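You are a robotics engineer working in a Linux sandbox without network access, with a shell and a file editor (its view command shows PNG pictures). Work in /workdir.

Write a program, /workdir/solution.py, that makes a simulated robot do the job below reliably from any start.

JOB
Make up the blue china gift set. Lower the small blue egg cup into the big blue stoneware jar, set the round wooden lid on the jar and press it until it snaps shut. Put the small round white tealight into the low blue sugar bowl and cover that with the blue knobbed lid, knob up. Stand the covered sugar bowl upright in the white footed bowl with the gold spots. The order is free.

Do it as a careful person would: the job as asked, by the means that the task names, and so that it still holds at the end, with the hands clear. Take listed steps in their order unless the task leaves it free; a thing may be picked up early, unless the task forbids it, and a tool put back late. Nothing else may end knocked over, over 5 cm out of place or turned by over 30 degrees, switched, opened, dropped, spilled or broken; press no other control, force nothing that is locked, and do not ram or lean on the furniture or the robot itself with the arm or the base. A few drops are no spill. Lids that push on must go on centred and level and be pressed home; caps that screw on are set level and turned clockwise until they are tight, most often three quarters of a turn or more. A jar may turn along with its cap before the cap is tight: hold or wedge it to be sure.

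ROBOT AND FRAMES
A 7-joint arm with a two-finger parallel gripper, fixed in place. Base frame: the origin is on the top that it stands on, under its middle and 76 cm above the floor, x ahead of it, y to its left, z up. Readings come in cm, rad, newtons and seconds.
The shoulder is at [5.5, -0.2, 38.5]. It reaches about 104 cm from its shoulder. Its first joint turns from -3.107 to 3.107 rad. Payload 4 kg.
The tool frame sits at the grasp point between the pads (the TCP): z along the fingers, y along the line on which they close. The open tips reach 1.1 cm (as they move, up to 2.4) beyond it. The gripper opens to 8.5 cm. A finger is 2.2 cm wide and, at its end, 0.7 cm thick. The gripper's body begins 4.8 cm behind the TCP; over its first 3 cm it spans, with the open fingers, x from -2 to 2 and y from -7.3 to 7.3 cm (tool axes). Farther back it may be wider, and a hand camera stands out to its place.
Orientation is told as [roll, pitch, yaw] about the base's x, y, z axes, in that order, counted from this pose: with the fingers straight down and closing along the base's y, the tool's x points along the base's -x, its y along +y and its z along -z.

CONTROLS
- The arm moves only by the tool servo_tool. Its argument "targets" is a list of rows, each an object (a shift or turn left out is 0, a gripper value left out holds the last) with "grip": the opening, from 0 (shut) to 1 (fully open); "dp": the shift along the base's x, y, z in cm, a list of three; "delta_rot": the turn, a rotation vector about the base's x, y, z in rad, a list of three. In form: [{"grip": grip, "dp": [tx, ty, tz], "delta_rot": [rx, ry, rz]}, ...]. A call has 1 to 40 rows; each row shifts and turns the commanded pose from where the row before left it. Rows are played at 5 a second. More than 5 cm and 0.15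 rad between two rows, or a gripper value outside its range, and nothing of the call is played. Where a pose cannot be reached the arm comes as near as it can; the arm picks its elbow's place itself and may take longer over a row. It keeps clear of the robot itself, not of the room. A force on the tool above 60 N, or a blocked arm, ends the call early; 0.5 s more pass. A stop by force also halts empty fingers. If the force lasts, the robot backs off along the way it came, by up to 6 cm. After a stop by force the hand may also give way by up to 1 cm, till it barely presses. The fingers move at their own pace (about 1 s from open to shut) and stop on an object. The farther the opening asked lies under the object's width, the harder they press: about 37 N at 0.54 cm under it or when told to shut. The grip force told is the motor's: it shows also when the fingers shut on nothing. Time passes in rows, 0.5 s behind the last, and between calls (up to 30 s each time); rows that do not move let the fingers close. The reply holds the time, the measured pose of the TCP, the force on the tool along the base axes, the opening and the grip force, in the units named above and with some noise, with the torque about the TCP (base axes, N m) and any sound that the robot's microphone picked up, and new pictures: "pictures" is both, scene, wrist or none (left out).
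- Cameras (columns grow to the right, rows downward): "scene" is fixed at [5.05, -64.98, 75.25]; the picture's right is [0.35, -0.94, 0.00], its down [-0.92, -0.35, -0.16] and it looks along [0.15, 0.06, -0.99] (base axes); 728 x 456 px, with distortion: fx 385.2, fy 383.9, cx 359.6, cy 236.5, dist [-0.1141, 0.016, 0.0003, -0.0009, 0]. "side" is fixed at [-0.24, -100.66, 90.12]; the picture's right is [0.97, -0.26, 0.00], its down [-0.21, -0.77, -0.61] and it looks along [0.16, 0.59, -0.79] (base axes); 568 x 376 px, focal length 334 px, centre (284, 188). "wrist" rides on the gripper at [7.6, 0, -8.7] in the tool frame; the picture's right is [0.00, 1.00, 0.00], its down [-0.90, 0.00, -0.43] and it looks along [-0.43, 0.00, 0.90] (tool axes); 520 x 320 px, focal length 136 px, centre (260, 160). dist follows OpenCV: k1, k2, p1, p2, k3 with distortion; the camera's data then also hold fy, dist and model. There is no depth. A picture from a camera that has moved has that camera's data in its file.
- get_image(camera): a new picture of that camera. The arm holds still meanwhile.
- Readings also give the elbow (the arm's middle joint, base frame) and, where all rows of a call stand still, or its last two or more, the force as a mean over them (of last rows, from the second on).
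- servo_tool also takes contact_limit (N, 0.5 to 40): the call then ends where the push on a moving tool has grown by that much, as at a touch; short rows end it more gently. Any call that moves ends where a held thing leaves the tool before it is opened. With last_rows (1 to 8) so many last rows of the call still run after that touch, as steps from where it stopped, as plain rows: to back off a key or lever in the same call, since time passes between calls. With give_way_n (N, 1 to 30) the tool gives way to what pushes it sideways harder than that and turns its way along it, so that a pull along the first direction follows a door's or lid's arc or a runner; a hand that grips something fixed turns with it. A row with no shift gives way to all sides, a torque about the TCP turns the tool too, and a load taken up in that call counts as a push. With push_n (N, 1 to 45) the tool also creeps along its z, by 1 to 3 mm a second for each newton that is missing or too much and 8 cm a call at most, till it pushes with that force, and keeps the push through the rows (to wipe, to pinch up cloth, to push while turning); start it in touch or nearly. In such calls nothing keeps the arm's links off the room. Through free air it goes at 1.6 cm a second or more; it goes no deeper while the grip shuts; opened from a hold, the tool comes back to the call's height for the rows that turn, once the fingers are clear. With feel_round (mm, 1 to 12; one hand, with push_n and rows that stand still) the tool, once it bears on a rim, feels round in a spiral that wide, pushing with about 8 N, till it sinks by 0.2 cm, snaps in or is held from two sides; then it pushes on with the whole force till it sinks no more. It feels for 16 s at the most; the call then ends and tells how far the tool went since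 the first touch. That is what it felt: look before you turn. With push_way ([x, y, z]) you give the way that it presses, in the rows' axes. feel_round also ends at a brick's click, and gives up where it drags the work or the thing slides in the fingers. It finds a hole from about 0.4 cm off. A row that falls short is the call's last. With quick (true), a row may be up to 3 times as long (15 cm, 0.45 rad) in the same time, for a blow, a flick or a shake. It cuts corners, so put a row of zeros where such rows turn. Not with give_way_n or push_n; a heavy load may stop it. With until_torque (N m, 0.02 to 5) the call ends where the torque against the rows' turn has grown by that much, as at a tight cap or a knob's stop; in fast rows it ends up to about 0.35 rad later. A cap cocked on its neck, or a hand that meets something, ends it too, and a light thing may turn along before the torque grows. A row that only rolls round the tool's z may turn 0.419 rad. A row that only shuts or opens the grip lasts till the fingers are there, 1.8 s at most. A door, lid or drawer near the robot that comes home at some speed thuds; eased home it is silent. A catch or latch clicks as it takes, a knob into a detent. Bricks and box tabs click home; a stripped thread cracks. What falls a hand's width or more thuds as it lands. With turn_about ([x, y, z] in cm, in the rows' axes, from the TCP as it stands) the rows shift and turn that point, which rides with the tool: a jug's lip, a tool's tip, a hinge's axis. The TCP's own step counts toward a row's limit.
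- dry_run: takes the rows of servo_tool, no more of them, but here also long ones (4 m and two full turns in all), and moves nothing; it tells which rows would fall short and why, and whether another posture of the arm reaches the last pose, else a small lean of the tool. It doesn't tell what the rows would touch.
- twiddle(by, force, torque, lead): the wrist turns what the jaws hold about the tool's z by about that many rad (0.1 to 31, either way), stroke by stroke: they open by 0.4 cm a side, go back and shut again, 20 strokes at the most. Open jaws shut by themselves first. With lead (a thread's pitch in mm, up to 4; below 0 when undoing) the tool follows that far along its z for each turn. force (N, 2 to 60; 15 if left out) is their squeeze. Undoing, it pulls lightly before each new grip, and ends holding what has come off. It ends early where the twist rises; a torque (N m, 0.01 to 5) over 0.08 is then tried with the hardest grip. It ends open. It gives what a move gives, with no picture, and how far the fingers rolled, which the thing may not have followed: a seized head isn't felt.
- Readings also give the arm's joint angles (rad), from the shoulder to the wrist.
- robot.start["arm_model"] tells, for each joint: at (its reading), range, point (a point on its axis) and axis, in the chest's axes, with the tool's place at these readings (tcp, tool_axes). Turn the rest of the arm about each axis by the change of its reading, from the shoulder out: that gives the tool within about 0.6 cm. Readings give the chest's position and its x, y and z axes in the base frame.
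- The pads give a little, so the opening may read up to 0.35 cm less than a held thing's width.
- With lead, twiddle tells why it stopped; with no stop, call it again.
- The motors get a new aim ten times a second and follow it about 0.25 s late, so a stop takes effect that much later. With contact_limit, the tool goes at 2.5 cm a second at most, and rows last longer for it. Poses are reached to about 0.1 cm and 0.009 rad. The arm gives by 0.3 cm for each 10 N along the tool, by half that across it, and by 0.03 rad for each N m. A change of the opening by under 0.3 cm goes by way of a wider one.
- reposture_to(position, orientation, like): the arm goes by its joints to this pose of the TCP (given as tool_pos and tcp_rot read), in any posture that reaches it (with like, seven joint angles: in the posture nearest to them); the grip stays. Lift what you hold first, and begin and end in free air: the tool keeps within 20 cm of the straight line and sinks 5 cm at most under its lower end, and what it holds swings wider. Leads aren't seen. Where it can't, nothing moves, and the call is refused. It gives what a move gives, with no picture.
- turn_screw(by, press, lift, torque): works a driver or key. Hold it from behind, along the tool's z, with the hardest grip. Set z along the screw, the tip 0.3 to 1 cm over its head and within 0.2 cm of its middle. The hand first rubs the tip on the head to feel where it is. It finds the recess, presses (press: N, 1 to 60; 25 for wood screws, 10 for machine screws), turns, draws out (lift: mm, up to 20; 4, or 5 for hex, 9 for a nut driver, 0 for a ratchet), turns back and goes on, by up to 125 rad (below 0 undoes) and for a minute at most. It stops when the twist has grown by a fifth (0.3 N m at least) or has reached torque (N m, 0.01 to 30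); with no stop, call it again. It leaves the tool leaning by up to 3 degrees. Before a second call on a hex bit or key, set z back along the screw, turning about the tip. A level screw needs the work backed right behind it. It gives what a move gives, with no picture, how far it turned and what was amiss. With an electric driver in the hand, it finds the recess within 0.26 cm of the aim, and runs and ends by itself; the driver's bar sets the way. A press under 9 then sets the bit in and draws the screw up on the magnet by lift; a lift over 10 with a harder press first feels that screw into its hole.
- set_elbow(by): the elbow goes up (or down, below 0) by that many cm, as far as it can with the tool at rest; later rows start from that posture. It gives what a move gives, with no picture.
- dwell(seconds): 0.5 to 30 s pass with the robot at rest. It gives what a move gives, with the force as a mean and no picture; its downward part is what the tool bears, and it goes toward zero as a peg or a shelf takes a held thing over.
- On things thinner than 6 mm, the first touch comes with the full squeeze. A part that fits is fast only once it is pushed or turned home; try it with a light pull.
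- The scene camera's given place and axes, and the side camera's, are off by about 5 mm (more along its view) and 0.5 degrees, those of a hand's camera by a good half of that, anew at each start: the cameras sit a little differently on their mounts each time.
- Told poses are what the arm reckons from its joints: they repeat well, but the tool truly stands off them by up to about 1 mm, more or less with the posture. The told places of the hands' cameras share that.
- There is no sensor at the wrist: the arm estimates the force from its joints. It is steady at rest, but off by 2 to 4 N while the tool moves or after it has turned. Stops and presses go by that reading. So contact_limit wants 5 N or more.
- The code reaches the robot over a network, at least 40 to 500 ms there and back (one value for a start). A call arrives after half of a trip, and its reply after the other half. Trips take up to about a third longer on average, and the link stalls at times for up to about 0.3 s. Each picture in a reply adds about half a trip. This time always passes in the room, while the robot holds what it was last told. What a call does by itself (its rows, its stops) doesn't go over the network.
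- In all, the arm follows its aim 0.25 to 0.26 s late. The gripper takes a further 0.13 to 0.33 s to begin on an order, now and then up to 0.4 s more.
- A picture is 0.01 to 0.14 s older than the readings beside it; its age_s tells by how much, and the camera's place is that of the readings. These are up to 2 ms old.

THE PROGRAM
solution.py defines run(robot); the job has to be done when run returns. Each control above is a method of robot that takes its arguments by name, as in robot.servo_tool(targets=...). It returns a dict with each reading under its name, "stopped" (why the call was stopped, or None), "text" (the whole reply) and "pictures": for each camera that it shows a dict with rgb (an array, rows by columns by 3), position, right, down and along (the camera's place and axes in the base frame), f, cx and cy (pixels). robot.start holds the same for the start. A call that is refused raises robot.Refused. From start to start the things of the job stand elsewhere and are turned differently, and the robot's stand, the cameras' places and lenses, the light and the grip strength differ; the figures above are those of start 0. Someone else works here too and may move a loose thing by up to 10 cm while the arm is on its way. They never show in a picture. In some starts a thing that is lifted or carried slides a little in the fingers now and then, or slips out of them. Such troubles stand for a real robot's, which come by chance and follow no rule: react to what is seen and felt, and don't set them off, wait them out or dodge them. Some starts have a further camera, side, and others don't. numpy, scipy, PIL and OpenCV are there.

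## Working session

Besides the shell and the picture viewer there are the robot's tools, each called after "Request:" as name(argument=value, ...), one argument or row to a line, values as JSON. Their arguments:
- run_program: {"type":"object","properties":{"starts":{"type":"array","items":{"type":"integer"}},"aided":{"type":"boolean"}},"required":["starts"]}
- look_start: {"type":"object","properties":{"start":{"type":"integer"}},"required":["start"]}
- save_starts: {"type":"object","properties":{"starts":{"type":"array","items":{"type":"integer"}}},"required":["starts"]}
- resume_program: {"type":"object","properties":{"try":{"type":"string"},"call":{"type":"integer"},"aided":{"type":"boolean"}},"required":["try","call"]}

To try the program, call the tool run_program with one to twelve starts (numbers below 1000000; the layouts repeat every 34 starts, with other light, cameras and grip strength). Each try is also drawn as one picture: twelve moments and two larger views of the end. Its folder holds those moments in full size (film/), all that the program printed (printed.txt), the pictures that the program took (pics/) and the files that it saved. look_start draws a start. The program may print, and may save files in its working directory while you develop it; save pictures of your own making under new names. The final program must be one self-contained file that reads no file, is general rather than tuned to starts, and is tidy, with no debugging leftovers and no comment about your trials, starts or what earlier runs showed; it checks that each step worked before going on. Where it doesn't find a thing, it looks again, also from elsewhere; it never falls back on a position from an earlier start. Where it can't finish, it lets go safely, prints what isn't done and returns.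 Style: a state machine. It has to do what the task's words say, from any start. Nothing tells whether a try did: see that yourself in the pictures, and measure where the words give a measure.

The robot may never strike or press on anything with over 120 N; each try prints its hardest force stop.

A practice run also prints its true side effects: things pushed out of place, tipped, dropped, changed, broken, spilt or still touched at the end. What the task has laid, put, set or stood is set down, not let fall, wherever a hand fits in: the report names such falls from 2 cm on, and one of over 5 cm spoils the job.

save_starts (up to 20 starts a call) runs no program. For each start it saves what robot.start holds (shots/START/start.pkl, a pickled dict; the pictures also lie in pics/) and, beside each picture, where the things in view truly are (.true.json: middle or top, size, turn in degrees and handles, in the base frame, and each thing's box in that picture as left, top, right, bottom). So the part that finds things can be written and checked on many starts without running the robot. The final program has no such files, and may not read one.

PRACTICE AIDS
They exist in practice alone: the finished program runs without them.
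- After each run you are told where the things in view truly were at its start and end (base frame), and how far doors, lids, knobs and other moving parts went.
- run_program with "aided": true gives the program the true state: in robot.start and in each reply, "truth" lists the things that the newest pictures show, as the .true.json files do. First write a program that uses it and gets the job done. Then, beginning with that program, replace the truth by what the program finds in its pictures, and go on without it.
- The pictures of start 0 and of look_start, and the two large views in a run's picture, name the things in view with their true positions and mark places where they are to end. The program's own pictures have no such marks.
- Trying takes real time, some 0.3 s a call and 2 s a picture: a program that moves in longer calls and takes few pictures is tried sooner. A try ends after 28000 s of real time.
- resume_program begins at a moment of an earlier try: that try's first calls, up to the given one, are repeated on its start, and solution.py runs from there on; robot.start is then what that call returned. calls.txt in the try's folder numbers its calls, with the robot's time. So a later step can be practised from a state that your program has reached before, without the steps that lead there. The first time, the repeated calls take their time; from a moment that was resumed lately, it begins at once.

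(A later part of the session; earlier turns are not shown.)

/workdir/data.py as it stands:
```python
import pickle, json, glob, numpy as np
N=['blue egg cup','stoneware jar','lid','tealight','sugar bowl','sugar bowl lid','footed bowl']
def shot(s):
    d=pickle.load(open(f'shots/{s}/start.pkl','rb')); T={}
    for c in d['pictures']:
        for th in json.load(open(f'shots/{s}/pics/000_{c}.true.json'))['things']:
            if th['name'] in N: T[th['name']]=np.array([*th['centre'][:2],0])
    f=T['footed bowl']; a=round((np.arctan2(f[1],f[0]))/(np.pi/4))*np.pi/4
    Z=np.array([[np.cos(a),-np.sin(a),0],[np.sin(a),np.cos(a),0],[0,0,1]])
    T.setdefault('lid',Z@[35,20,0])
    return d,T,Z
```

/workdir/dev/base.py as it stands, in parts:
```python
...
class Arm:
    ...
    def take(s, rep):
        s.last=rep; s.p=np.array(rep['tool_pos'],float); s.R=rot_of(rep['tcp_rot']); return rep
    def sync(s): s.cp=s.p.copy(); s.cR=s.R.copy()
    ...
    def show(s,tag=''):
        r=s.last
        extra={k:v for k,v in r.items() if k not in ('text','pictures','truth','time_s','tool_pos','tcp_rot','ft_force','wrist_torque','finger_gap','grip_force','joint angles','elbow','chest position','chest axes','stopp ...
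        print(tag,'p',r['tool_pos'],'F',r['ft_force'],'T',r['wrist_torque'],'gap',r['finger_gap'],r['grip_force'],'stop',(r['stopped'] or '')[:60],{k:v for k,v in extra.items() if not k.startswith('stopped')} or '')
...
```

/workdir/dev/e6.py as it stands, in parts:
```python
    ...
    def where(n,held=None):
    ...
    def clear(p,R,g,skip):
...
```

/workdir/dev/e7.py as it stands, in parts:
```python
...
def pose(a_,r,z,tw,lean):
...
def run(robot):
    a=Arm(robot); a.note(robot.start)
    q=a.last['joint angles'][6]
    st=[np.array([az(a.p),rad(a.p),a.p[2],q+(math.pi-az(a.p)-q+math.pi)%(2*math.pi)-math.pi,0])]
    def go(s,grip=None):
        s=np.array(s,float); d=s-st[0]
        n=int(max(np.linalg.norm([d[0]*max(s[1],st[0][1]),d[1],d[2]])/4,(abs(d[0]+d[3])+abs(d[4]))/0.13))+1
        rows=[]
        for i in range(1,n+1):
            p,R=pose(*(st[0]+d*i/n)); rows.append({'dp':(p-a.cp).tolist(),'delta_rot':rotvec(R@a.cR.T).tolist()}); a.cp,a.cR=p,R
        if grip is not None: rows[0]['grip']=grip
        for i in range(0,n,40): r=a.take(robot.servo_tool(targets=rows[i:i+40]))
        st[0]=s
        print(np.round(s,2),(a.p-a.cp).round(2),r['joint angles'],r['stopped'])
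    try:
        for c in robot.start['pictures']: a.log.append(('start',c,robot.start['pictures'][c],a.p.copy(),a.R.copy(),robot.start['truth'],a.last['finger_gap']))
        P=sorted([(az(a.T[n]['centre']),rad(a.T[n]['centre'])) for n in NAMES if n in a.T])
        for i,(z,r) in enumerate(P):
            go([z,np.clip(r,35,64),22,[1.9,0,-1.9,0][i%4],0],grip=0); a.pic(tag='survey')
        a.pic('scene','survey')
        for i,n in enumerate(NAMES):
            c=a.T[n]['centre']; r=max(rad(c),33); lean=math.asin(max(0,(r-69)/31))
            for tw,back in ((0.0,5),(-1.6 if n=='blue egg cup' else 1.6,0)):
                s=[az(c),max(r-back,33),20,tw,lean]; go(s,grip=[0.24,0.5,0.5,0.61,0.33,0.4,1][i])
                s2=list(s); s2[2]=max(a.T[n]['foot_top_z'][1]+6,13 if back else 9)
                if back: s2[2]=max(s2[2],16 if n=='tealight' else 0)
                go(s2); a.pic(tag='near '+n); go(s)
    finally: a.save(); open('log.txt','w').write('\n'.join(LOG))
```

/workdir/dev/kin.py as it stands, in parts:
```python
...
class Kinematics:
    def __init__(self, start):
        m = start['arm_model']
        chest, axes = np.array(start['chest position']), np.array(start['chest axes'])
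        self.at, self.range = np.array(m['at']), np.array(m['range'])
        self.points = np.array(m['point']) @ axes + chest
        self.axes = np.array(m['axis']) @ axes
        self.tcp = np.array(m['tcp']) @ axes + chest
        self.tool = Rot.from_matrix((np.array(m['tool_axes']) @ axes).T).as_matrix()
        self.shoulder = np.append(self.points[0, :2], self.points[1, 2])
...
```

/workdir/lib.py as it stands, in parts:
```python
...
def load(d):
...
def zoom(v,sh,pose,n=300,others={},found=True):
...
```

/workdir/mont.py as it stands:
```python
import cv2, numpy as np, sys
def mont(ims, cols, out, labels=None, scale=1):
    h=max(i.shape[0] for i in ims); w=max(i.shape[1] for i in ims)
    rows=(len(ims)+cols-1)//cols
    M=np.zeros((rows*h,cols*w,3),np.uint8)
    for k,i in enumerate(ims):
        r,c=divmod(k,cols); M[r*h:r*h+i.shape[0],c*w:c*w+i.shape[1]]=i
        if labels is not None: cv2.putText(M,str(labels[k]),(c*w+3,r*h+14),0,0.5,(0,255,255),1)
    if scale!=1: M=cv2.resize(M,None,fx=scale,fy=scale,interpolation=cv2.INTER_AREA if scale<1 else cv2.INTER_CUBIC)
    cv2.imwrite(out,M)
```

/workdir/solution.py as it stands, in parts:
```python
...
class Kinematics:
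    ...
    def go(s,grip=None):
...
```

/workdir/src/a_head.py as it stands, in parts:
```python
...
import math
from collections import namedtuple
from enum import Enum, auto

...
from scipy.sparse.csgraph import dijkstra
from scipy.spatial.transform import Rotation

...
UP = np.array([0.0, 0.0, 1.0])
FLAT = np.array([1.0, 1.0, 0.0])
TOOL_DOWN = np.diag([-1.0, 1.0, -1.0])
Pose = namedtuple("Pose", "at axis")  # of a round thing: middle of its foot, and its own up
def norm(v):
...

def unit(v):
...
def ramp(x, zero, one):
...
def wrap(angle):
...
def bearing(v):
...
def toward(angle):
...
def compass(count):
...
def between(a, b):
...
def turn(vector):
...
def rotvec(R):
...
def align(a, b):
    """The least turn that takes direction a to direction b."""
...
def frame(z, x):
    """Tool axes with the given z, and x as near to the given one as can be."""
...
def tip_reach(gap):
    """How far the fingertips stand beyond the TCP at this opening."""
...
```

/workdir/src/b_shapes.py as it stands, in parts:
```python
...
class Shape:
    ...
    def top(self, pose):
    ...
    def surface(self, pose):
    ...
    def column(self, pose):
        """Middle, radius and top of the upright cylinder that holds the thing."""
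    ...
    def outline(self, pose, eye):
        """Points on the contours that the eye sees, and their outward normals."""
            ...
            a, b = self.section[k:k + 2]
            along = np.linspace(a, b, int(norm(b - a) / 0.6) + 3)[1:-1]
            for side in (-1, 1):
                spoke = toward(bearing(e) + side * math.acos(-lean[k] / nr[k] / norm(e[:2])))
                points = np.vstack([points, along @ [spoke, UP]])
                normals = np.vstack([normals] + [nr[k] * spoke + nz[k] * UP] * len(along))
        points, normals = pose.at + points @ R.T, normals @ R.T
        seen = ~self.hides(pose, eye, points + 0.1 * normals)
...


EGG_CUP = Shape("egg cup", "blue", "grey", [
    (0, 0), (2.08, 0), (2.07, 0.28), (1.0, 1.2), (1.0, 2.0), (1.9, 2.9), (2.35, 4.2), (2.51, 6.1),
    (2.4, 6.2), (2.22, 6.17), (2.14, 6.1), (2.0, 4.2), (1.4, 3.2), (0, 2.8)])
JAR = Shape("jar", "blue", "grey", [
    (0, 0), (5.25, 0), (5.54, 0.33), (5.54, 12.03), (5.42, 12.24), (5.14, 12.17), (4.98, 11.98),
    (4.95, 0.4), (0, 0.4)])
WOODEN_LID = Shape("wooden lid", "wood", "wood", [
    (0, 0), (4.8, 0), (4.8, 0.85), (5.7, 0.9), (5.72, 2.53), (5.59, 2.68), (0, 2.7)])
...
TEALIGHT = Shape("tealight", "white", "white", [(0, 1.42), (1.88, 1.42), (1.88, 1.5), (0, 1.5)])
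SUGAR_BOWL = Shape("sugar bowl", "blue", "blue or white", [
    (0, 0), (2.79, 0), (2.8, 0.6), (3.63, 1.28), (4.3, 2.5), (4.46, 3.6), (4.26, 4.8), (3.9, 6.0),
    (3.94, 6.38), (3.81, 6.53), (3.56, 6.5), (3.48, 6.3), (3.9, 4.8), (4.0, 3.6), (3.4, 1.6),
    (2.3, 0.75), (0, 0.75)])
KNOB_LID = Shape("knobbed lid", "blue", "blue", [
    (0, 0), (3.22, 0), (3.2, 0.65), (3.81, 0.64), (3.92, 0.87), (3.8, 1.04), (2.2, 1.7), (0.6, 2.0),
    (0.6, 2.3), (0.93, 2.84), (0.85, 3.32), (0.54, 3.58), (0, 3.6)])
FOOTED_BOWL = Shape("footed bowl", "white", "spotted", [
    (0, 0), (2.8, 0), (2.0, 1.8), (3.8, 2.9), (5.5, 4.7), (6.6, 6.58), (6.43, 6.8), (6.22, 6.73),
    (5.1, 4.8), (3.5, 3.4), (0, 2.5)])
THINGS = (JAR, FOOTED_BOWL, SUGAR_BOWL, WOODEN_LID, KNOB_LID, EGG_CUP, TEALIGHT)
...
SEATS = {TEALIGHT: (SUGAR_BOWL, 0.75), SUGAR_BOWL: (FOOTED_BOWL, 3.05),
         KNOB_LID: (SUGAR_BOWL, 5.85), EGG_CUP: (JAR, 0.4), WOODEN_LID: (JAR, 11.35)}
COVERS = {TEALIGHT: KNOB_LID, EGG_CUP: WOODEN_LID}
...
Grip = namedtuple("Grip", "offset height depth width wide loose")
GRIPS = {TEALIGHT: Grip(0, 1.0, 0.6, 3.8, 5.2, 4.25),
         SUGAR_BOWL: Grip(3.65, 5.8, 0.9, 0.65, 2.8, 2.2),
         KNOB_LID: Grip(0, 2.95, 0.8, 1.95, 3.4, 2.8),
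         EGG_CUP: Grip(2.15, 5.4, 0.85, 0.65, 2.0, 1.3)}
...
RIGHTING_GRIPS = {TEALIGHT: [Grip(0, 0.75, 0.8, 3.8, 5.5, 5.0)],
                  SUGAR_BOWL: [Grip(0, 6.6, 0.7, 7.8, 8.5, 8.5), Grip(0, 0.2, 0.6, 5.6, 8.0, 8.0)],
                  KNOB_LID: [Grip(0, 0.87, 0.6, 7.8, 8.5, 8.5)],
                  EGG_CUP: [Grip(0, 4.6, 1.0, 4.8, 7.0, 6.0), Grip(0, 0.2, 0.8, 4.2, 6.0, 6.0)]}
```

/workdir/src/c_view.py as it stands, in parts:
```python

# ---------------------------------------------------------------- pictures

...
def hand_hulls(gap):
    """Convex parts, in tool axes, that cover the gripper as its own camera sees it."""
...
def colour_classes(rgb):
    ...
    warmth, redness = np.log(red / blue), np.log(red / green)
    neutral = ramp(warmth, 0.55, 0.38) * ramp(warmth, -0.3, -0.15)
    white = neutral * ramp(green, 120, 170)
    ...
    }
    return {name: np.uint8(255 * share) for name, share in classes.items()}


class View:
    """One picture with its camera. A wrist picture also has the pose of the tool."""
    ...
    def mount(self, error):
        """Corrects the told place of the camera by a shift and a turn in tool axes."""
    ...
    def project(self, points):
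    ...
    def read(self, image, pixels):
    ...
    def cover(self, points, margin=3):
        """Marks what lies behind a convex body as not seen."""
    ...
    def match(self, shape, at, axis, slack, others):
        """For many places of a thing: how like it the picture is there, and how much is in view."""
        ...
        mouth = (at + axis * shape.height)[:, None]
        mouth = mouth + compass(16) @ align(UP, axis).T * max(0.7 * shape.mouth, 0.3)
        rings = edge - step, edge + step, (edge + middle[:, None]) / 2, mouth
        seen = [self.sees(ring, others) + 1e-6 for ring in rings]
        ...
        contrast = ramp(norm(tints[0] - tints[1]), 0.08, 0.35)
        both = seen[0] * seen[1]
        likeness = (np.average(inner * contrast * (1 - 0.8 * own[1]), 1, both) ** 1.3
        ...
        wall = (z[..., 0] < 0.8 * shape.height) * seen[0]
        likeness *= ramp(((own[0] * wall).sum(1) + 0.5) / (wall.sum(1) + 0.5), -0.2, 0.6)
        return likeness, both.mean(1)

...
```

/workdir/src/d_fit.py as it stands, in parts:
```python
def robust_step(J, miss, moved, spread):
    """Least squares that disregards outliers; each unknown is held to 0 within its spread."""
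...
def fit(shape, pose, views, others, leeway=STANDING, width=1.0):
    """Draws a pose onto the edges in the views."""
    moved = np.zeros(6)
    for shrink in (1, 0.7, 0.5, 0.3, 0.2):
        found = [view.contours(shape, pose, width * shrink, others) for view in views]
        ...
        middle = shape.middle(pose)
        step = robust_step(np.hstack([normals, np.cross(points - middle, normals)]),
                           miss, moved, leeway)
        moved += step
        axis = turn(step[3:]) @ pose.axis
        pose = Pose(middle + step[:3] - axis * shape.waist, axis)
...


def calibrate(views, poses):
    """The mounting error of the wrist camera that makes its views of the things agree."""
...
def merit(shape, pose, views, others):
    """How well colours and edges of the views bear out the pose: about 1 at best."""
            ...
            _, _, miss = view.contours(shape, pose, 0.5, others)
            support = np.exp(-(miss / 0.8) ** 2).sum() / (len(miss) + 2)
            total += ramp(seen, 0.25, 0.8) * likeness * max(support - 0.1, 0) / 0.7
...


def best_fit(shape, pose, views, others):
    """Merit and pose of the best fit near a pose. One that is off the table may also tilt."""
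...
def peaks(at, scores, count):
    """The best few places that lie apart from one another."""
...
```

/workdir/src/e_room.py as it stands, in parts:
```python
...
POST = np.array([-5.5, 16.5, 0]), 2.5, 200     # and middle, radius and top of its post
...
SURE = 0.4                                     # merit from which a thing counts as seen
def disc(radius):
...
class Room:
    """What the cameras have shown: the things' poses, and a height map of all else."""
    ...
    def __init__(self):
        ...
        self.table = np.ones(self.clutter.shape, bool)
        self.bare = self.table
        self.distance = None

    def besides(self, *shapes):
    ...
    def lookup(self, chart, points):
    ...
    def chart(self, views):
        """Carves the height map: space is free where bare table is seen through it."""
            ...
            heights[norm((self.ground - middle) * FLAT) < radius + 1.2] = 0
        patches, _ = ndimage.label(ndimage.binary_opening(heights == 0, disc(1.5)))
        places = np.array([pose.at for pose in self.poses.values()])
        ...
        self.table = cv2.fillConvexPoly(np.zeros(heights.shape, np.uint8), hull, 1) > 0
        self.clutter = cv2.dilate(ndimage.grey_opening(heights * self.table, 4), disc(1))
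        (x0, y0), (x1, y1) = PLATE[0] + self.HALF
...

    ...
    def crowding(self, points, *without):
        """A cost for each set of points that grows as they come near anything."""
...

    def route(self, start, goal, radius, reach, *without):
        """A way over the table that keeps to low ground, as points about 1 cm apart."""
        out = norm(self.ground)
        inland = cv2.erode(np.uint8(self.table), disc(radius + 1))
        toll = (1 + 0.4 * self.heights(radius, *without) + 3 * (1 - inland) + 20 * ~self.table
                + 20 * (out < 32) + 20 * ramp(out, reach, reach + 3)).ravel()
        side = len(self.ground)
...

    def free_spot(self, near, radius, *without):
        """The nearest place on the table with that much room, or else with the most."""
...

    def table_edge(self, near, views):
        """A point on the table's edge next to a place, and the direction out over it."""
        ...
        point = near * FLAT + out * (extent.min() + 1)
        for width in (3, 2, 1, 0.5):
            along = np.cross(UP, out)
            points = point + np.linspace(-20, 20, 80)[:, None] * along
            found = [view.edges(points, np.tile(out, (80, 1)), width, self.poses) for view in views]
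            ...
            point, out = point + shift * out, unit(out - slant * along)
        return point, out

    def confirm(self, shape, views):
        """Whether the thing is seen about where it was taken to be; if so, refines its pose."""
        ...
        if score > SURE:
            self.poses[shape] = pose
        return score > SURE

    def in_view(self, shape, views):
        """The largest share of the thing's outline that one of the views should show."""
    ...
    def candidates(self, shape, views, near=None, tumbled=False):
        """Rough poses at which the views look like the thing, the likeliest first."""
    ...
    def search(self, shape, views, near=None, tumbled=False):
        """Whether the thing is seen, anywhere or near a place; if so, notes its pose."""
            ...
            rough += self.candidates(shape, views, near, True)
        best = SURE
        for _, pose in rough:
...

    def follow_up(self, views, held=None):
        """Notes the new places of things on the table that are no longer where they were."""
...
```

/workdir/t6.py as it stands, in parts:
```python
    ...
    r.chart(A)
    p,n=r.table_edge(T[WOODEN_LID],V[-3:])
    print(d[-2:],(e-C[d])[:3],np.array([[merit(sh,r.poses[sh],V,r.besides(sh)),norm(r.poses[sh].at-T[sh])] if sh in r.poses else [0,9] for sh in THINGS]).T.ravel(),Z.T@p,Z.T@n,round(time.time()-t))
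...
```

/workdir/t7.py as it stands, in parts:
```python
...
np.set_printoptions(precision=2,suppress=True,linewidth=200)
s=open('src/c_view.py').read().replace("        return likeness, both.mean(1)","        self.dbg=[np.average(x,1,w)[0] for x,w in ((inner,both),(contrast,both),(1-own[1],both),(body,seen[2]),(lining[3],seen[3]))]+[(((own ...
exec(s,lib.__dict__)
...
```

```bash
cd /workdir && python - <<'E'
s=open('src/c_view.py').read()
i=s.index('    neutral = ramp'); j=s.index('    return {name: np.uint8')
s=s[:i]+'''    bluish, cool = ramp(warmth, -0.1, -0.25), ramp(warmth, 0.55, 0.38)
    not_blue = ramp(warmth, -0.3, -0.15)
    classes = {
        "blue": bluish,
        "grey": cool * not_blue * ramp(green, 10, 60),
        "white": cool * not_blue * ramp(green, 85, 135),
        "blue or white": np.maximum(bluish, cool * ramp(green, 50, 100)),
        "spotted": not_blue * ramp(green, 70, 120),
        "wood": ramp(redness, 0.36, 0.26) * ramp(warmth, 0.1, 0.22) * ramp(green, 55, 105),
        "table": ramp(redness, 0.2, 0.28) * ramp(warmth, 0.45, 0.65),
    }
'''+s[j:]
s=s.replace("-0.2, 0.6)","-0.15, 0.35)").replace("max(0.7 * shape.mouth, 0.3)","max(0.7 * shape.mouth, 0.3 * shape.radius)")
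open('src/c_view.py','w').write(s)

s=open('src/e_room.py').read()
i=s.index('        patches, _ = ndimage.label'); j=s.index('        self.clutter = cv2.dilate(ndimage')
s=s[:i]+'''        self.find_edge(ndimage.binary_opening(heights == 0, disc(3)), views)
        point, out = self.edge
        self.table = (self.ground - point) @ out < -1
'''+s[j:]
s=s.replace("        self.bare = self.table\n        self.distance = None\n","        self.distance = None  # from the clutter, in space\n        self.edge = None      # of the table: a point on it and the direction out over it\n")
i=s.index('    def table_edge'); j=s.index('        for width in (3, 2, 1, 0.5)')
s=s[:i]+'''    def find_edge(self, bare, views):
        """Takes the longest straight border of the bare table near the things for its edge."""
        centre = np.mean([pose.at for pose in self.poses.values()], 0) * FLAT
        reach = (self.ground[bare & (norm(self.ground - centre) < 45)] - centre) @ compass(180).T
        limit = np.percentile(reach, 99, axis=0)
        best = (np.abs(reach - limit) < 1.5).sum(0).argmax()
        self.edge = centre + compass(180)[best] * (limit[best] + 1), compass(180)[best]
        self.fit_edge(centre, [view for view in views if view.tool is not None], 30)

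    def fit_edge(self, near, views, length):
        point, out = self.edge
        point = near * FLAT + out * ((point - near) @ out)
'''+s[j:]
s=s.replace("np.linspace(-20, 20, 80)","np.linspace(-length, length, 80)").replace("        return point, out\n","        self.edge = point, out\n")
s=s.replace('''    def route(self, start, goal, radius, reach, *without):''','''    def route(self, start, goal, radius, reachable, *without):''').replace('''        out = norm(self.ground)
''','').replace('''+ 20 * ~self.table
                + 20 * (out < 32) + 20 * ramp(out, reach, reach + 3)).ravel()''','''
                + 20 * ~(self.table & reachable)).ravel()''').replace("(1 - inland) \n","(1 - inland)\n")
open('src/e_room.py','w').write(s)
E
sed -i 's/    p,n=r.table_edge(T\[WOODEN_LID\],V\[-3:\])/    p,n=r.edge/; s/5),90,a/5),norm(r.ground-[6,0,0])>26,a/' t6.py; python t6.py
cat > src/f_arm.py <<'E'

# ---------------------------------------------------------------- the arm

HAND = 30.95                    # from the wrist's middle to the TCP
UPPER_ARM, FOREARM = 42.1, 31.4
NEAREST, FARTHEST = 26.2, 72.2  # of the wrist from the shoulder
CAMERA = np.array([7.6, 0, -8.7])
FULL_GAP = 8.5


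class Mishap(Exception):
    """A step did not go as it should."""


def hand_points(gap):
    """Points on the outside of the hand and wrist, in tool axes."""
    t, g = tip_reach(gap), gap / 2
    fingers = np.array([(1.1, g, t), (1.1, g + 0.7, t), (0.8, g + 1.4, t - 1.5),
                        (1.9, g + 1, t - 4.2), (1.4, g + 3, t - 4.6), (1.4, g / 2 + 4.9, t - 7),
                        (1.4, 6.7, t - 9.2), (2, 0, -4.8)])
    half = np.vstack([fingers, fingers * [-1, 1, 1], (-5, 1.8, -8), (-5, 1.8, -12),
                      (6.5, 2.2, -8), (9.7, 2.2, -8), (9.7, 2.2, -11.5)])
    wrist = [compass(8) * r - UP * z for r, z in ((3.9, 8), (4.8, 14), (4.8, 20), (4.8, 26), (5.5, 32))]
    return np.vstack([half, half * [1, -1, 1], *wrist])


class Chain:
    """The arm's joints, from the model that the robot tells."""

    def __init__(self, start):
        model = start["arm_model"]
        chest, axes = np.array(start["chest position"]), np.array(start["chest axes"])
        self.at, self.range = np.array(model["at"]), np.array(model["range"])
        self.points = np.array(model["point"]) @ axes + chest
        self.axes = np.array(model["axis"]) @ axes
        self.tcp = np.array(model["tcp"]) @ axes + chest
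        self.tool = Rotation.from_matrix((np.array(model["tool_axes"]) @ axes).T).as_matrix()
        self.shoulder = np.append(self.points[0, :2], self.points[1, 2])

    def forward(self, joints):
        R, shift = np.eye(3), np.zeros(3)
        points, axes = np.empty((2, 7, 3))
        for i in range(7):
            points[i], axes[i] = R @ self.points[i] + shift, R @ self.axes[i]
            R = R @ turn(self.axes[i] * (joints[i] - self.at[i]))
            shift = points[i] - R @ self.points[i]
        return R @ self.tcp + shift, R @ self.tool, points, axes

    def solve(self, p, R, joints):
        """Joint angles for a pose, sought from the given ones, and how far they are from a limit."""
        middle, half = self.range.mean(1), np.ptp(self.range, axis=1) / 2
        for ease in [0.15] * 50 + [0] * 6:
            at, axes_now, points, axes = self.forward(joints)
            miss = np.append((p - at) / 30, rotvec(R @ axes_now.T))
            J = np.vstack([np.cross(axes, at - points).T / 30, axes.T])
            inverse = J.T @ np.linalg.inv(J @ J.T + 1e-3 * np.eye(6))
            wish = -2 * ((joints - middle) / half) ** 7
            wish[2] -= 0.3 * joints[2]
            step = inverse @ miss + ease * (np.eye(7) - inverse @ J) @ wish
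            joints = np.clip(joints + step / max(1, np.abs(step).max() / 0.4), *self.range.T)
        return joints, (half - np.abs(joints - middle)).min() if norm(miss) < 0.01 else -1


class Arm:
    """Moves the tool. A pose of it is the TCP's place p and the tool's axes R."""

    def __init__(self, robot):
        self.robot = robot
        self.chain = Chain(robot.start)
        self.shoulder = self.chain.shoulder
        self.note(robot.start)

    def note(self, reply):
        self.reply = reply
        self.p = np.array(reply["tool_pos"], float)
        self.R = Rotation.from_euler("xyz", reply["tcp_rot"]).as_matrix() @ TOOL_DOWN
        self.gap = float(np.clip(reply["finger_gap"], 0, FULL_GAP))
        self.force = np.array(reply["ft_force"], float)
        self.joints = np.array(reply["joint angles"], float)

    def wrist(self, p, R):
        return p - HAND * R[..., 2] - self.shoulder

    def posture(self, p, R):
        """With the elbow up: whether poses are in reach, and how far the hand is rolled."""
        wrist = self.wrist(p, R)
        span, ahead = norm(wrist), unit(wrist)
        cos = np.clip((span ** 2 + FOREARM ** 2 - UPPER_ARM ** 2) / (2 * span * FOREARM), -1, 1)[..., None]
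        forearm = cos * ahead - np.sqrt(1 - cos ** 2) * unit(UP - ahead * ahead[..., 2:])
        x, y, z = np.einsum("...i,...ij->j...", forearm, R)
        roll = np.arctan2(y, x)
        return (span > NEAREST) & (span < FARTHEST) & (z > -0.35) & (np.abs(roll) < 2.65), roll

    def within_reach(self, p, R):
        """The place, drawn level toward or from the shoulder as far as the arm needs."""
        wrist = self.wrist(p, R)
        least, most = np.sqrt(np.maximum(np.square([NEAREST, FARTHEST]) - wrist[2] ** 2, 0))
        return p + unit(wrist * FLAT) * (np.clip(norm(wrist[:2]), least, most) - norm(wrist[:2]))

    def attitude(self, p, R):
        """How a downward tool leans (two numbers) and is rolled, seen from the shoulder."""
        R = turn(-UP * bearing(p - self.shoulder)) @ R
        lean = align(-UP, R[:, 2])
        return rotvec(lean) + UP * bearing(lean.T @ R[:, 0])

    def axes(self, p, attitude):
        return (turn(UP * bearing(p - self.shoulder)) @ turn(attitude * FLAT)
                @ frame(-UP, toward(attitude[2])))

    def arc(self, p):
        """Points from the TCP to p that go round the shoulder."""
        a, b = (self.p - self.shoulder) * FLAT, (p - self.shoulder) * FLAT
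        polar = np.linspace((bearing(a), norm(a)), (bearing(b), norm(b)), int(norm(b - a)) + 20)
        return self.shoulder * FLAT + toward(polar[:, 0]) * polar[:, 1:]

    def rows(self, path, step):
        """Rows of even pace along poses, from where the tool stands."""
        places = np.array([self.p] + [p for p, _ in path])
        turns = Rotation.from_matrix([self.R] + [R for _, R in path])
        pace = np.maximum(norm(np.diff(places, axis=0)) / step,
                          (turns[1:] * turns[:-1].inv()).magnitude() / min(0.14, 0.03 + step / 20))
        time = np.append(0, np.cumsum(pace + 1e-6))
        ticks = np.linspace(0, time[-1], math.ceil(time[-1]) + 1)
        places = np.column_stack([np.interp(ticks, time, x) for x in places.T])
        turns = Slerp(time, turns)(ticks)
        return [{"dp": dp.tolist(), "delta_rot": dr.tolist()} for dp, dr in
                zip(np.diff(places, axis=0), (turns[1:] * turns[:-1].inv()).as_rotvec())]

    def follow(self, path, step=3.5, gap=None, **options):
        """Whether the tool went along the poses without being stopped."""
        rows = self.rows(path, step)
        if gap is not None:
            rows[0]["grip"] = gap / FULL_GAP
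        for first in range(0, len(rows), 40):
            self.note(self.robot.servo_tool(targets=rows[first:first + 40], **options))
            if self.reply["stopped"]:
                return False
        return True

    def move(self, p, R=None, step=1.5, gap=None):
        """A straight move through free air."""
        path = [(p, self.R if R is None else R)]
        if not self.follow(path, step, gap) and "left the tool" in self.reply["stopped"]:
            self.follow(path, step, gap)
        if norm(self.p - p) > 1.5:
            raise Mishap("the arm did not get where it was sent")

    def creep(self, p, R=None, step=0.5, slack=0.0, limit=6):
        """Feels its way toward p and gives how far short of it something stopped it, or None.

        The force reading is noisy, so a stop sooner than slack before p is tried again."""
        path = [(p, self.R if R is None else R)]
        for _ in range(8):
            before = self.p
            if self.follow(path, step, contact_limit=limit):
                if norm(self.p - p) > 1.5:
                    raise Mishap("the arm did not get where it was sent")
                return None
            if norm(self.p - p) < slack or norm(self.p - before) < 0.15:
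                break
            step = min(step, 0.3)
        return norm(self.p - p)

    def grip(self, gap):
        self.note(self.robot.servo_tool(targets=[{"grip": min(gap / FULL_GAP, 1)}]))

    def reposture(self, p, R, joints):
        angles = Rotation.from_matrix(R @ TOOL_DOWN).as_euler("xyz")
        self.note(self.robot.reposture_to(position=p.tolist(), orientation=angles.tolist(),
                                          like=joints.tolist()))
        if norm(self.p - p) > 2:
            raise Mishap("the arm did not take the new posture")

E
sed -i 's/import Rotation$/import Rotation, Slerp/' src/a_head.py; cat runs/00[89]*/printed.txt | cut -c1-170 | head -60
```

```text
14 [0.   0.05 0.02] [0.62 0.75 0.85 0.59 0.85 0.64 1.05 0.09 0.1  0.06 0.03 0.02 0.06 0.11] [48.8  29.94  0.  ] [-0.  1.  0.] 13
22 [ 0.01 -0.02  0.03] [0.52 0.6  0.88 0.7  0.65 0.62 1.07 0.11 0.2  0.14 0.15 0.12 0.3  0.08] [49.21 30.05  0.  ] [0. 1. 0.] 10
27 [-0.01 -0.02  0.03] [0.57 0.7  0.75 0.74 0.66 0.65 0.99 0.11 0.12 0.17 0.09 0.12 0.1  0.1 ] [55.53 29.83  0.  ] [-0.  1.  0.] 12
t3 [ 0.05 -0.04  0.04] [0.53 0.61 0.83 0.61 0.65 0.68 1.05 0.13 0.08 0.16 0.18 0.14 0.21 0.08] [51.85 30.08  0.  ] [0. 1. 0.] 11
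30 [ 0.04 -0.05  0.03] [0.52 0.48 0.7  0.67 0.58 0.65 0.53 0.18 0.21 0.21 0.16 0.27 0.14 0.29] [53.33 29.73  0.  ] [0. 1. 0.] 12
t5 [-0.01 -0.01  0.04] [0.   0.72 0.83 0.84 0.77 0.67 0.91 9.   0.09 0.08 0.09 0.08 0.06 0.11] [51.94 29.98  0.  ] [0. 1. 0.] 11
     lid [6.2, -48.8, 13.6] tilt 0 in tool from tip [0.15 0.04 3.7 ] gap 3.65 0.1 F [-3.1, 2.0, 2.2] t 52.1
    back lid [6.2, -48.8, 13.6] tilt 0 in tool from tip [0.02 0.03 5.97] gap 3.65 0.0 F [-3.7, 2.4, 0.8] t 54.2
    raised lid [6.2, -48.8, 13.6] tilt 0 in tool from tip [-0.01 -0.48  5.95] gap 2.32 0.0 F [-3.0, 2.2, 0.8] t 55.9
    in lid [6.2, -48.8, 13.6] tilt 0 in tool from tip [ 0.03 -0.51  5.12] gap 2.32 0.0 F [-3.6, 1.3, 1.5] t 57.7
    push 1.5 lid [5.7, -49.0, 13.6] tilt 0 in tool from tip [-0.12 -0.57  4.8 ] gap 2.32 0.0 F [-2.8, 0.6, 2.0] t 60.5
    push 1 lid [5.3, -49.2, 13.6] tilt 0 in tool from tip [-0.19 -0.58  4.79] gap 2.32 0.0 F [-2.7, 1.0, 2.2] t 62.4
    push 0.5 lid [4.8, -49.5, 13.5] tilt 4 in tool from tip [-0.13 -0.66  4.89] gap 2.32 0.0 F [-2.7, 0.7, 1.9] t 64.3
    push 0.2 lid [4.5, -49.6, 13.5] tilt 5 in tool from tip [-0.2  -0.63  4.89] gap 2.35 0.3 F [-3.4, 0.1, 1.7] t 65.8
    push 0 lid [4.4, -49.8, 13.4] tilt 6 in tool from tip [-0.15 -0.76  4.84] gap 2.32 0.5 F [-2.8, 0.5, 1.7] t 67.2
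    push -0.2 lid [4.3, -49.8, 13.4] tilt 6 in tool from tip [-0.2  -0.76  4.76] gap 2.4 2.7 F [-1.6, 0.1, 1.7] t 68.7
    out lid [4.2, -50.0, 13.1] tilt 6 in tool from tip [-0.02 -1.12  8.15] gap 2.32 0.0 F [-4.1, 0.2, 1.6] t 73.6
     stoneware jar [4.2, -50.0, 6.1] tilt 0 in tool from tip [ 0.02 -8.12  8.14] gap 2.32 0.0 F [-4.1, 0.2, 1.6] t 73.6
move err [0.   0.04 1.36] 0.002 p [4.2, -49.96, 16.36] F [-0.7, 1.0, 1.1] T [-0.15, -0.19, 0.1] gap 4.24 0.1 stop stopped in row 7: the force on the tool changed by as mu
move err [ 0.   -0.01  0.19] 0.000 p [4.2, -49.97, 16.35] F [-0.6, 1.9, 4.3] T [-0.11, -0.2, 0.1] gap 4.24 0.0 stop  {'mean force': [-0.6, 1.94, 4.35]}
     lid [4.2, -50.0, 12.7] tilt 0 in tool from tip [-0.03  0.    1.41] gap 4.24 0.0 F [-0.6, 1.9, 4.3] t 88.9
move err [-0.01 -0.02  0.39] 0.000 p [4.19, -49.98, 16.35] F [-0.5, 3.2, 8.1] T [-0.09, -0.21, 0.11] gap 4.24 0.8 stop  {'mean force': [-0.55, 3.21, 8.18]}
     lid [4.2, -50.0, 12.7] tilt 0 in tool from tip [-0.02  0.01  1.41] gap 4.24 0.8 F [-0.5, 3.2, 8.1] t 90.7
move err [-0.03 -0.02  0.58] 0.002 p [4.17, -49.98, 16.34] F [-0.4, 4.6, 11.9] T [-0.11, -0.22, 0.08] gap 4.29 2.2 stop  {'mean force': [-0.32, 4.54, 12.0]}
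     lid [4.2, -50.0, 12.7] tilt 0 in tool from tip [-0.02  0.02  1.41] gap 4.29 2.2 F [-0.4, 4.6, 11.9] t 92.5
move err [-0.04 -0.02  0.77] 0.003 p [4.16, -49.98, 16.33] F [-0.1, 5.5, 16.0] T [0.0, -0.19, 0.09] gap 4.32 2.8 stop  {'mean force': [-0.08, 5.53, 16.08]}
     lid [4.2, -50.0, 12.7] tilt 0 in tool from tip [-0.01  0.03  1.41] gap 4.32 2.8 F [-0.1, 5.5, 16.0] t 94.3
move err [-0.04 -0.03  0.97] 0.003 p [4.16, -49.99, 16.33] F [-0.9, 6.1, 19.6] T [0.01, -0.18, 0.1] gap 4.32 3.7 stop  {'mean force': [-0.89, 6.14, 19.64]}
     lid [4.2, -50.0, 12.7] tilt 0 in tool from tip [-0.    0.03  1.41] gap 4.32 3.7 F [-0.9, 6.1, 19.6] t 96.0
move err [-0.05 -0.03  1.15] 0.004 p [4.15, -49.99, 16.31] F [-1.0, 7.3, 23.7] T [0.02, -0.23, 0.09] gap 4.35 5.0 stop  {'mean force': [-1.0, 7.34, 23.57]}
     lid [4.2, -50.0, 12.7] tilt 0 in tool from tip [-0.    0.04  1.39] gap 4.35 5.0 F [-1.0, 7.3, 23.7] t 97.9
move err [-0.02 -0.01  0.19] 0.002 p [4.13, -50.0, 16.3] F [-1.0, 8.5, 27.3] T [0.02, -0.25, 0.11] gap 4.4 5.5 stop  {'mean force': [-0.89, 8.54, 27.45]}
     lid [4.2, -50.1, 12.7] tilt 0 in tool from tip [-0.09  0.05  1.39] gap 4.4 5.5 F [-1.0, 8.5, 27.3] t 99.7
move err [ 0.   -0.03  0.4 ] 0.000 p [4.15, -50.02, 16.31] F [-0.1, 9.8, 31.9] T [0.06, -0.22, 0.01] gap 4.35 7.0 stop  {'mean force': [-0.09, 9.79, 31.81]}
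     lid [4.2, -50.1, 12.7] tilt 0 in tool from tip [-0.07  0.04  1.39] gap 4.35 7.0 F [-0.1, 9.8, 31.9] t 102.0
move err [ 0.03  0.08 -2.65] 0.007 p [4.23, -49.92, 17.35] F [-2.4, 1.4, -0.4] T [-0.29, -0.39, 0.03] gap 4.56 0.1 stop stopped in row 2: the held thing left the tool; th
     lid [4.2, -50.1, 12.7] tilt 0 in tool from tip [-0.19 -0.02  2.46] gap 4.56 0.1 F [-2.4, 1.4, -0.4] t 103.8
```

```bash
cd /workdir && cat > t3.py <<'E'
from lib import *
C=pickle.load(open('v/cal.pkl','rb')); ims=[];L=[]
for d,sh in (('runs/012_start5',JAR),('runs/012_start30',FOOTED_BOWL),('runs/012_start30',TEALIGHT)):
    A=[v for v in load(d) if v.cam=='wrist' and v.tag=='survey']
    for v in A: v.mount(C[d])
    T=A[-1].T; o={k:v for k,v in T.items() if k is not sh}; p=fit(sh,T[sh],A,o)
    for v in A:
        ims.append(zoom(v,sh,p,220,o)); l,s=v.match(sh,p.at[None],UP,.35,o)
        c=np.median(v.read(v.rgb,v.project((sh.top(p)+compass(16)*sh.radius*.7)[None]))[0],0); L.append('%.2f %.2f %s'%(l[0],merit(sh,p,[v],o),c.astype(int)))
mont(ims,7,'v/a.png',L)
E
python t3.py
```

```text
(no output)
```

View /workdir/v/a.png

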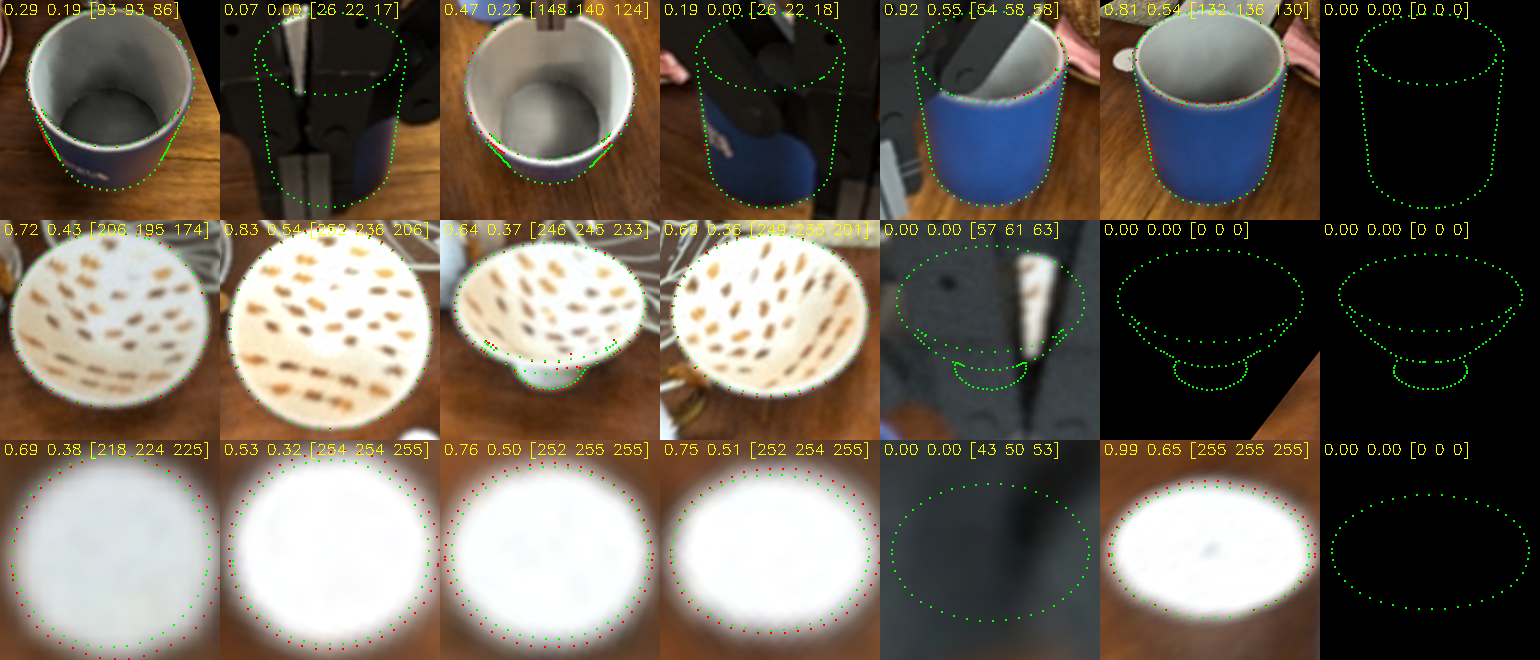

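```bash
cd /workdir && python - <<'E'
s=open('src/b_shapes.py').read()
s=s.replace('''            along = np.linspace(a, b, int(norm(b - a) / 0.6) + 3)[1:-1]
            for side in (-1, 1):
                spoke = toward(bearing(e) + side * math.acos(-lean[k] / nr[k] / norm(e[:2])))
''','''            for side in (-1, 1):
                spoke = toward(bearing(e) + side * math.acos(-lean[k] / nr[k] / norm(e[:2])))
                length = norm(np.cross((b - a) @ [spoke, UP], unit(e - a @ [spoke, UP])))
                along = np.linspace(a, b, round(length / 0.6) + 2)[1:-1]
''').replace("Grip(3.65, 5.8","Grip(3.72, 5.8")
open('src/b_shapes.py','w').write(s)
s=open('src/c_view.py').read()
i=s.index('        both = seen[0] * seen[1]'); j=s.index('        return likeness, both')
s=s[:i]+'''        steepness = -ray @ axis
        wall = z[..., 0] < 0.8 * shape.height
        glancing = wall * ramp(steepness, 0.65, 0.9)[:, None]  # there the glaze mirrors the table
        both = seen[0] * seen[1]
        trust = both * (1 - 0.8 * glancing)
        likeness = np.average(inner * contrast * (1 - 0.8 * own[1]), 1, trust) ** 1.3
        likeness *= np.average(body, 1, seen[2])
        likeness *= 1 - 0.8 * ramp(steepness, 0.2, 0.5) * (1 - np.average(lining[3], 1, seen[3]))
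        likeness *= ramp(((own[0] * wall * trust).sum(1) + 0.4) / ((wall * trust).sum(1) + 0.4), -0.15, 0.4)
'''+s[j:]
s=s.replace("edge - step, edge + step,","edge - step, edge + 1.3 * step,")
open('src/c_view.py','w').write(s)
s=open('src/d_fit.py').read()
s=s.replace('''            support = np.exp(-(miss / 0.8) ** 2).sum() / (len(miss) + 2)''','''            swell = np.clip(np.median(np.append(miss, 0)), 0, 0.8 if shape.outside == "white" else 0.2)
            support = np.exp(-((miss - swell) / 0.8) ** 2).sum() / (len(miss) + 2)''')
s=s.replace('''    moved = np.zeros(6)
    for shrink''','''    moved = np.zeros(7)
    leeway = np.append(leeway, 1.5 if shape.outside == "white" else 0.05)  # glare swells white things
    for shrink''').replace('''np.hstack([normals, np.cross(points - middle, normals)]),
                           miss''','''J, miss''').replace('''        step = robust_step(J, miss, moved, leeway)''','''        J = np.column_stack([normals, np.cross(points - middle, normals), np.ones(len(miss))])
        step = robust_step(J, miss, moved, leeway)''').replace("turn(step[3:]) @ pose.axis","turn(step[3:6]) @ pose.axis")
open('src/d_fit.py','w').write(s)
s=open('src/e_room.py').read()
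i=s.index('    def follow_up')
s=s[:i]+'''    def missing(self, shape, views):
        """Whether the views should show the thing where it was taken to be, but don't."""
        return (self.in_view(shape, views) > 0.35
                and merit(shape, self.poses[shape], views, self.besides(shape)) < SURE / 3)

    def follow_up(self, views, *without):
        """Notes the new places of things that have been moved about on the table."""
        for shape, pose in self.besides(*without).items():
            if pose.at[2] == 0 and self.in_view(shape, views) > 0.7 and self.missing(shape, views):
                self.search(shape, views, pose.at)

    def put(self, shape, pose):
        """Notes a thing's new pose; what is in it or on it goes along."""
        for rider in SEATS:
            if SEATS[rider][0] is shape and self.at_seat(rider):
                at, axis = self.poses[rider]
                self.put(rider, Pose(at + pose.at - self.poses[shape].at, axis))
        self.poses[shape] = pose

    def at_seat(self, shape):
        """Whether the thing is in or on its holder at all, however askew."""
        holder = SEATS[shape][0]
        if shape not in self.poses or holder not in self.poses:
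            return False
        off = shape.middle(self.poses[shape]) - shape.middle(self.seat(shape))
        return norm(off[:2]) < 0.8 * holder.mouth and abs(off[2]) < 2.5

    def misfit(self, shape):
        """How far a thing is off its seat: sideways, in height, and in tilt."""
        pose, seat = self.poses[shape], self.seat(shape)
        off = pose.at - seat.at
        return norm(np.cross(off, seat.axis)), off @ seat.axis, between(pose.axis, seat.axis)

    def stack(self, shape):
        """The thing and all that it rests in or on, the lowest first."""
        below = self.stack(SEATS[shape][0]) if shape in SEATS and self.at_seat(shape) else []
        return below + [shape]

'''
s=s.replace('''            self.poses[shape] = pose
        return score > SURE''','''            self.put(shape, pose)
        return score > SURE''')
i=s.index('        best = SURE'); j=s.index('    def missing')
s=s[:i]+'''        best, found = SURE, None
        for _, pose in rough:
            score, pose = best_fit(shape, pose, views, others)
            score *= 1 if pose.at[2] == 0 else 0.88
            if score > best and not self.taken(shape, pose):
                best, found = score, pose
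        if found is not None:
            self.put(shape, found)
        return found is not None

    def taken(self, shape, pose):
        """Whether another thing of the same colour is known to be there."""
        return any(norm(shape.middle(pose) - other.middle(place)) < 0.7 * other.radius
                   for other, place in self.besides(shape, SEATS.get(shape, [None])[0]).items()
                   if other.outside == shape.outside and other.radius >= shape.radius - 1)

'''+s[j:]
open('src/e_room.py','w').write(s)
E
cat > src/g_job.py <<'E'

# ---------------------------------------------------------------- the job

SPINS = np.array([turn(UP * angle) for angle in np.radians(np.arange(0, 360, 10))])
LEANS = np.radians([0, 5, -5, 9, -9, 14, -14, 20, -20, 28, -28, 36, -36, 45, 54])
RIGHTING_LEANS = np.radians(np.arange(-170, 181, 10))
MOST_LEAN = math.radians(56)
LOWERED = {TEALIGHT: 3.7, EGG_CUP: 7.3}  # how far the fingertips go down into the holder
LID_BEYOND_TIPS = 3.6                    # the middle of the wooden lid when it is pinched
TRIES = 7                                # for each thing
STEPS = {TEALIGHT: "the tealight is not in the sugar bowl",
         SUGAR_BOWL: "the sugar bowl does not stand upright in the footed bowl",
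         KNOB_LID: "the knobbed lid does not sit on the sugar bowl",
         EGG_CUP: "the egg cup is not in the jar",
         WOODEN_LID: "the wooden lid is not pressed shut on the jar"}

Pinch = namedtuple("Pinch", "spot ahead hand joints")  # how the wooden lid is taken at the edge


class State(Enum):
    SURVEY = auto()    # find the things, the clutter and the table's edge
    CHOOSE = auto()    # take up the first step that is not done
    FIND = auto()      # look again for a thing that is not where it was
    GRASP = auto()
    CARRY = auto()
    SET_DOWN = auto()
    STAND = auto()     # stand the held thing on a free spot of the table
    SLIDE = auto()     # the wooden lid is too wide to grasp: slide it over the table's edge,
    PINCH = auto()     # take it there from the side,
    LAY = auto()       # lay it on the jar,
    CENTRE = auto()    # push it to the middle
    PRESS = auto()     # and press it home
    CHECK = auto()
    RECOVER = auto()
    FINISH = auto()
    END = auto()


def leaning(angle):
    """Axes of a downward tool that leans about the line on which its fingers close."""
    return turn([0, -angle, 0]) @ frame(-UP, toward(0.0))


def side_pose(tip, ahead, hand, pitch, gap):
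    """The pose of a tool that points ahead, pitch degrees down, with its lower fingertip at tip."""
    R = turn(np.cross(UP, ahead) * math.radians(pitch))
    return (tip - tip_reach(gap) * R @ ahead + gap / 2 * R @ UP,
            frame(R @ ahead, hand * np.cross(UP, ahead)))


class Job:
    def __init__(self, robot):
        self.robot, self.arm, self.room = robot, Arm(robot), Room()
        self.fixed_cameras = [name for name in robot.start["pictures"] if name != "wrist"]
        self.mount = np.zeros(6)  # error of the wrist camera's told place
        self.thing = None         # what the present step is about
        self.held = None          # its pose in tool axes while it is in the hand
        self.grip = None
        self.pinch = None
        self.way_back = []        # poses that lay the pinched lid on the table again
        self.pressed_home = False
        self.checked = False
        self.tries = Counter()
        self.visits = Counter()

    def run(self):
        state = State.SURVEY
        while state is not State.END:
            self.visits[state] += 1
            try:
                if self.visits[state] > 6:
                    raise Mishap("the step makes no headway")
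                state = getattr(self, state.name.lower())()
            except (Mishap, self.robot.Refused) as trouble:
                print(f"{state.name.lower()}: {trouble}")
                if state is State.FINISH:
                    state = State.END
                else:
                    state = State.RECOVER if self.visits[State.RECOVER] < 4 else State.FINISH
        undone = [text for thing, text in STEPS.items() if not self.done(thing)]
        print("Not done: " + "; ".join(undone) + "." if undone else "The gift set is made up.")

    def done(self, thing):
        room = self.room
        if thing is WOODEN_LID:
            return self.pressed_home
        if not room.at_seat(thing) or room.seat(thing).axis[2] < 0.8:
            return False
        aside, above, tilt = room.misfit(thing)
        if thing is SUGAR_BOWL:
            lenient = self.tries[thing] > 2 or self.tries[KNOB_LID] > 0
            return tilt < math.radians(9 if lenient else 5) or room.at_seat(KNOB_LID)
        if thing is KNOB_LID:
            return aside < 0.45 and above < 0.28 and tilt < math.radians(5)
        return True

    # ------------------------------------------------------------ looking

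    def view(self, camera, picture):
        if camera != "wrist":
            return View(picture)
        arm = self.arm
        view = View(picture, (arm.p, arm.R))
        view.mount(self.mount)
        for hull in hand_hulls(arm.gap):
            view.cover(arm.p + hull @ arm.R.T)
        return view

    def look(self, camera="wrist"):
        self.keep_hold()
        return self.view(camera, self.robot.get_image(camera=camera)["pictures"][camera])

    def vantage(self, eye, twists):
        """A downward pose with the camera near eye, and its cost."""
        arm, options = self.arm, []
        for twist in twists:
            for lean in np.radians(np.arange(0, 50, 5)):
                R = arm.axes(eye, np.array([0, -lean, twist]))
                wanted = eye - R @ CAMERA
                p = arm.within_reach(wanted, R)
                p += unit((p - POST[0]) * FLAT) * max(15 - norm((p - POST[0]) * FLAT), 0)
                turning = abs(twist - arm.attitude(arm.p, arm.R)[2])
                options.append((norm(p - wanted) + 8 * lean + 0.6 * turning, p, R))
        return min(options, key=lambda option: option[0])[1:]

    def look_round(self, point):
        """Three close views of a place: from above it and from two sides."""
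        eye = point + 17 * UP
        p, R = self.vantage(eye, np.linspace(-2.4, 2.4, 13))
        self.travel(p, R)
        views = [self.look()]
        twist = self.arm.attitude(p, R)[2]
        for side in (-8, 8):
            self.travel(*self.vantage(eye + R @ [3, side, 0] * FLAT, [twist]))
            views.append(self.look())
        return views

    def sweep(self, points, height):
        """Views from high over the points, with the hand turned to and fro."""
        views = []
        for point, twist in zip(points, cycle((1.9, 0, -1.9, 0))):
            out = (point - self.arm.shoulder) * FLAT
            p = self.arm.shoulder * FLAT + unit(out) * np.clip(norm(out), 35, 63) + height * UP
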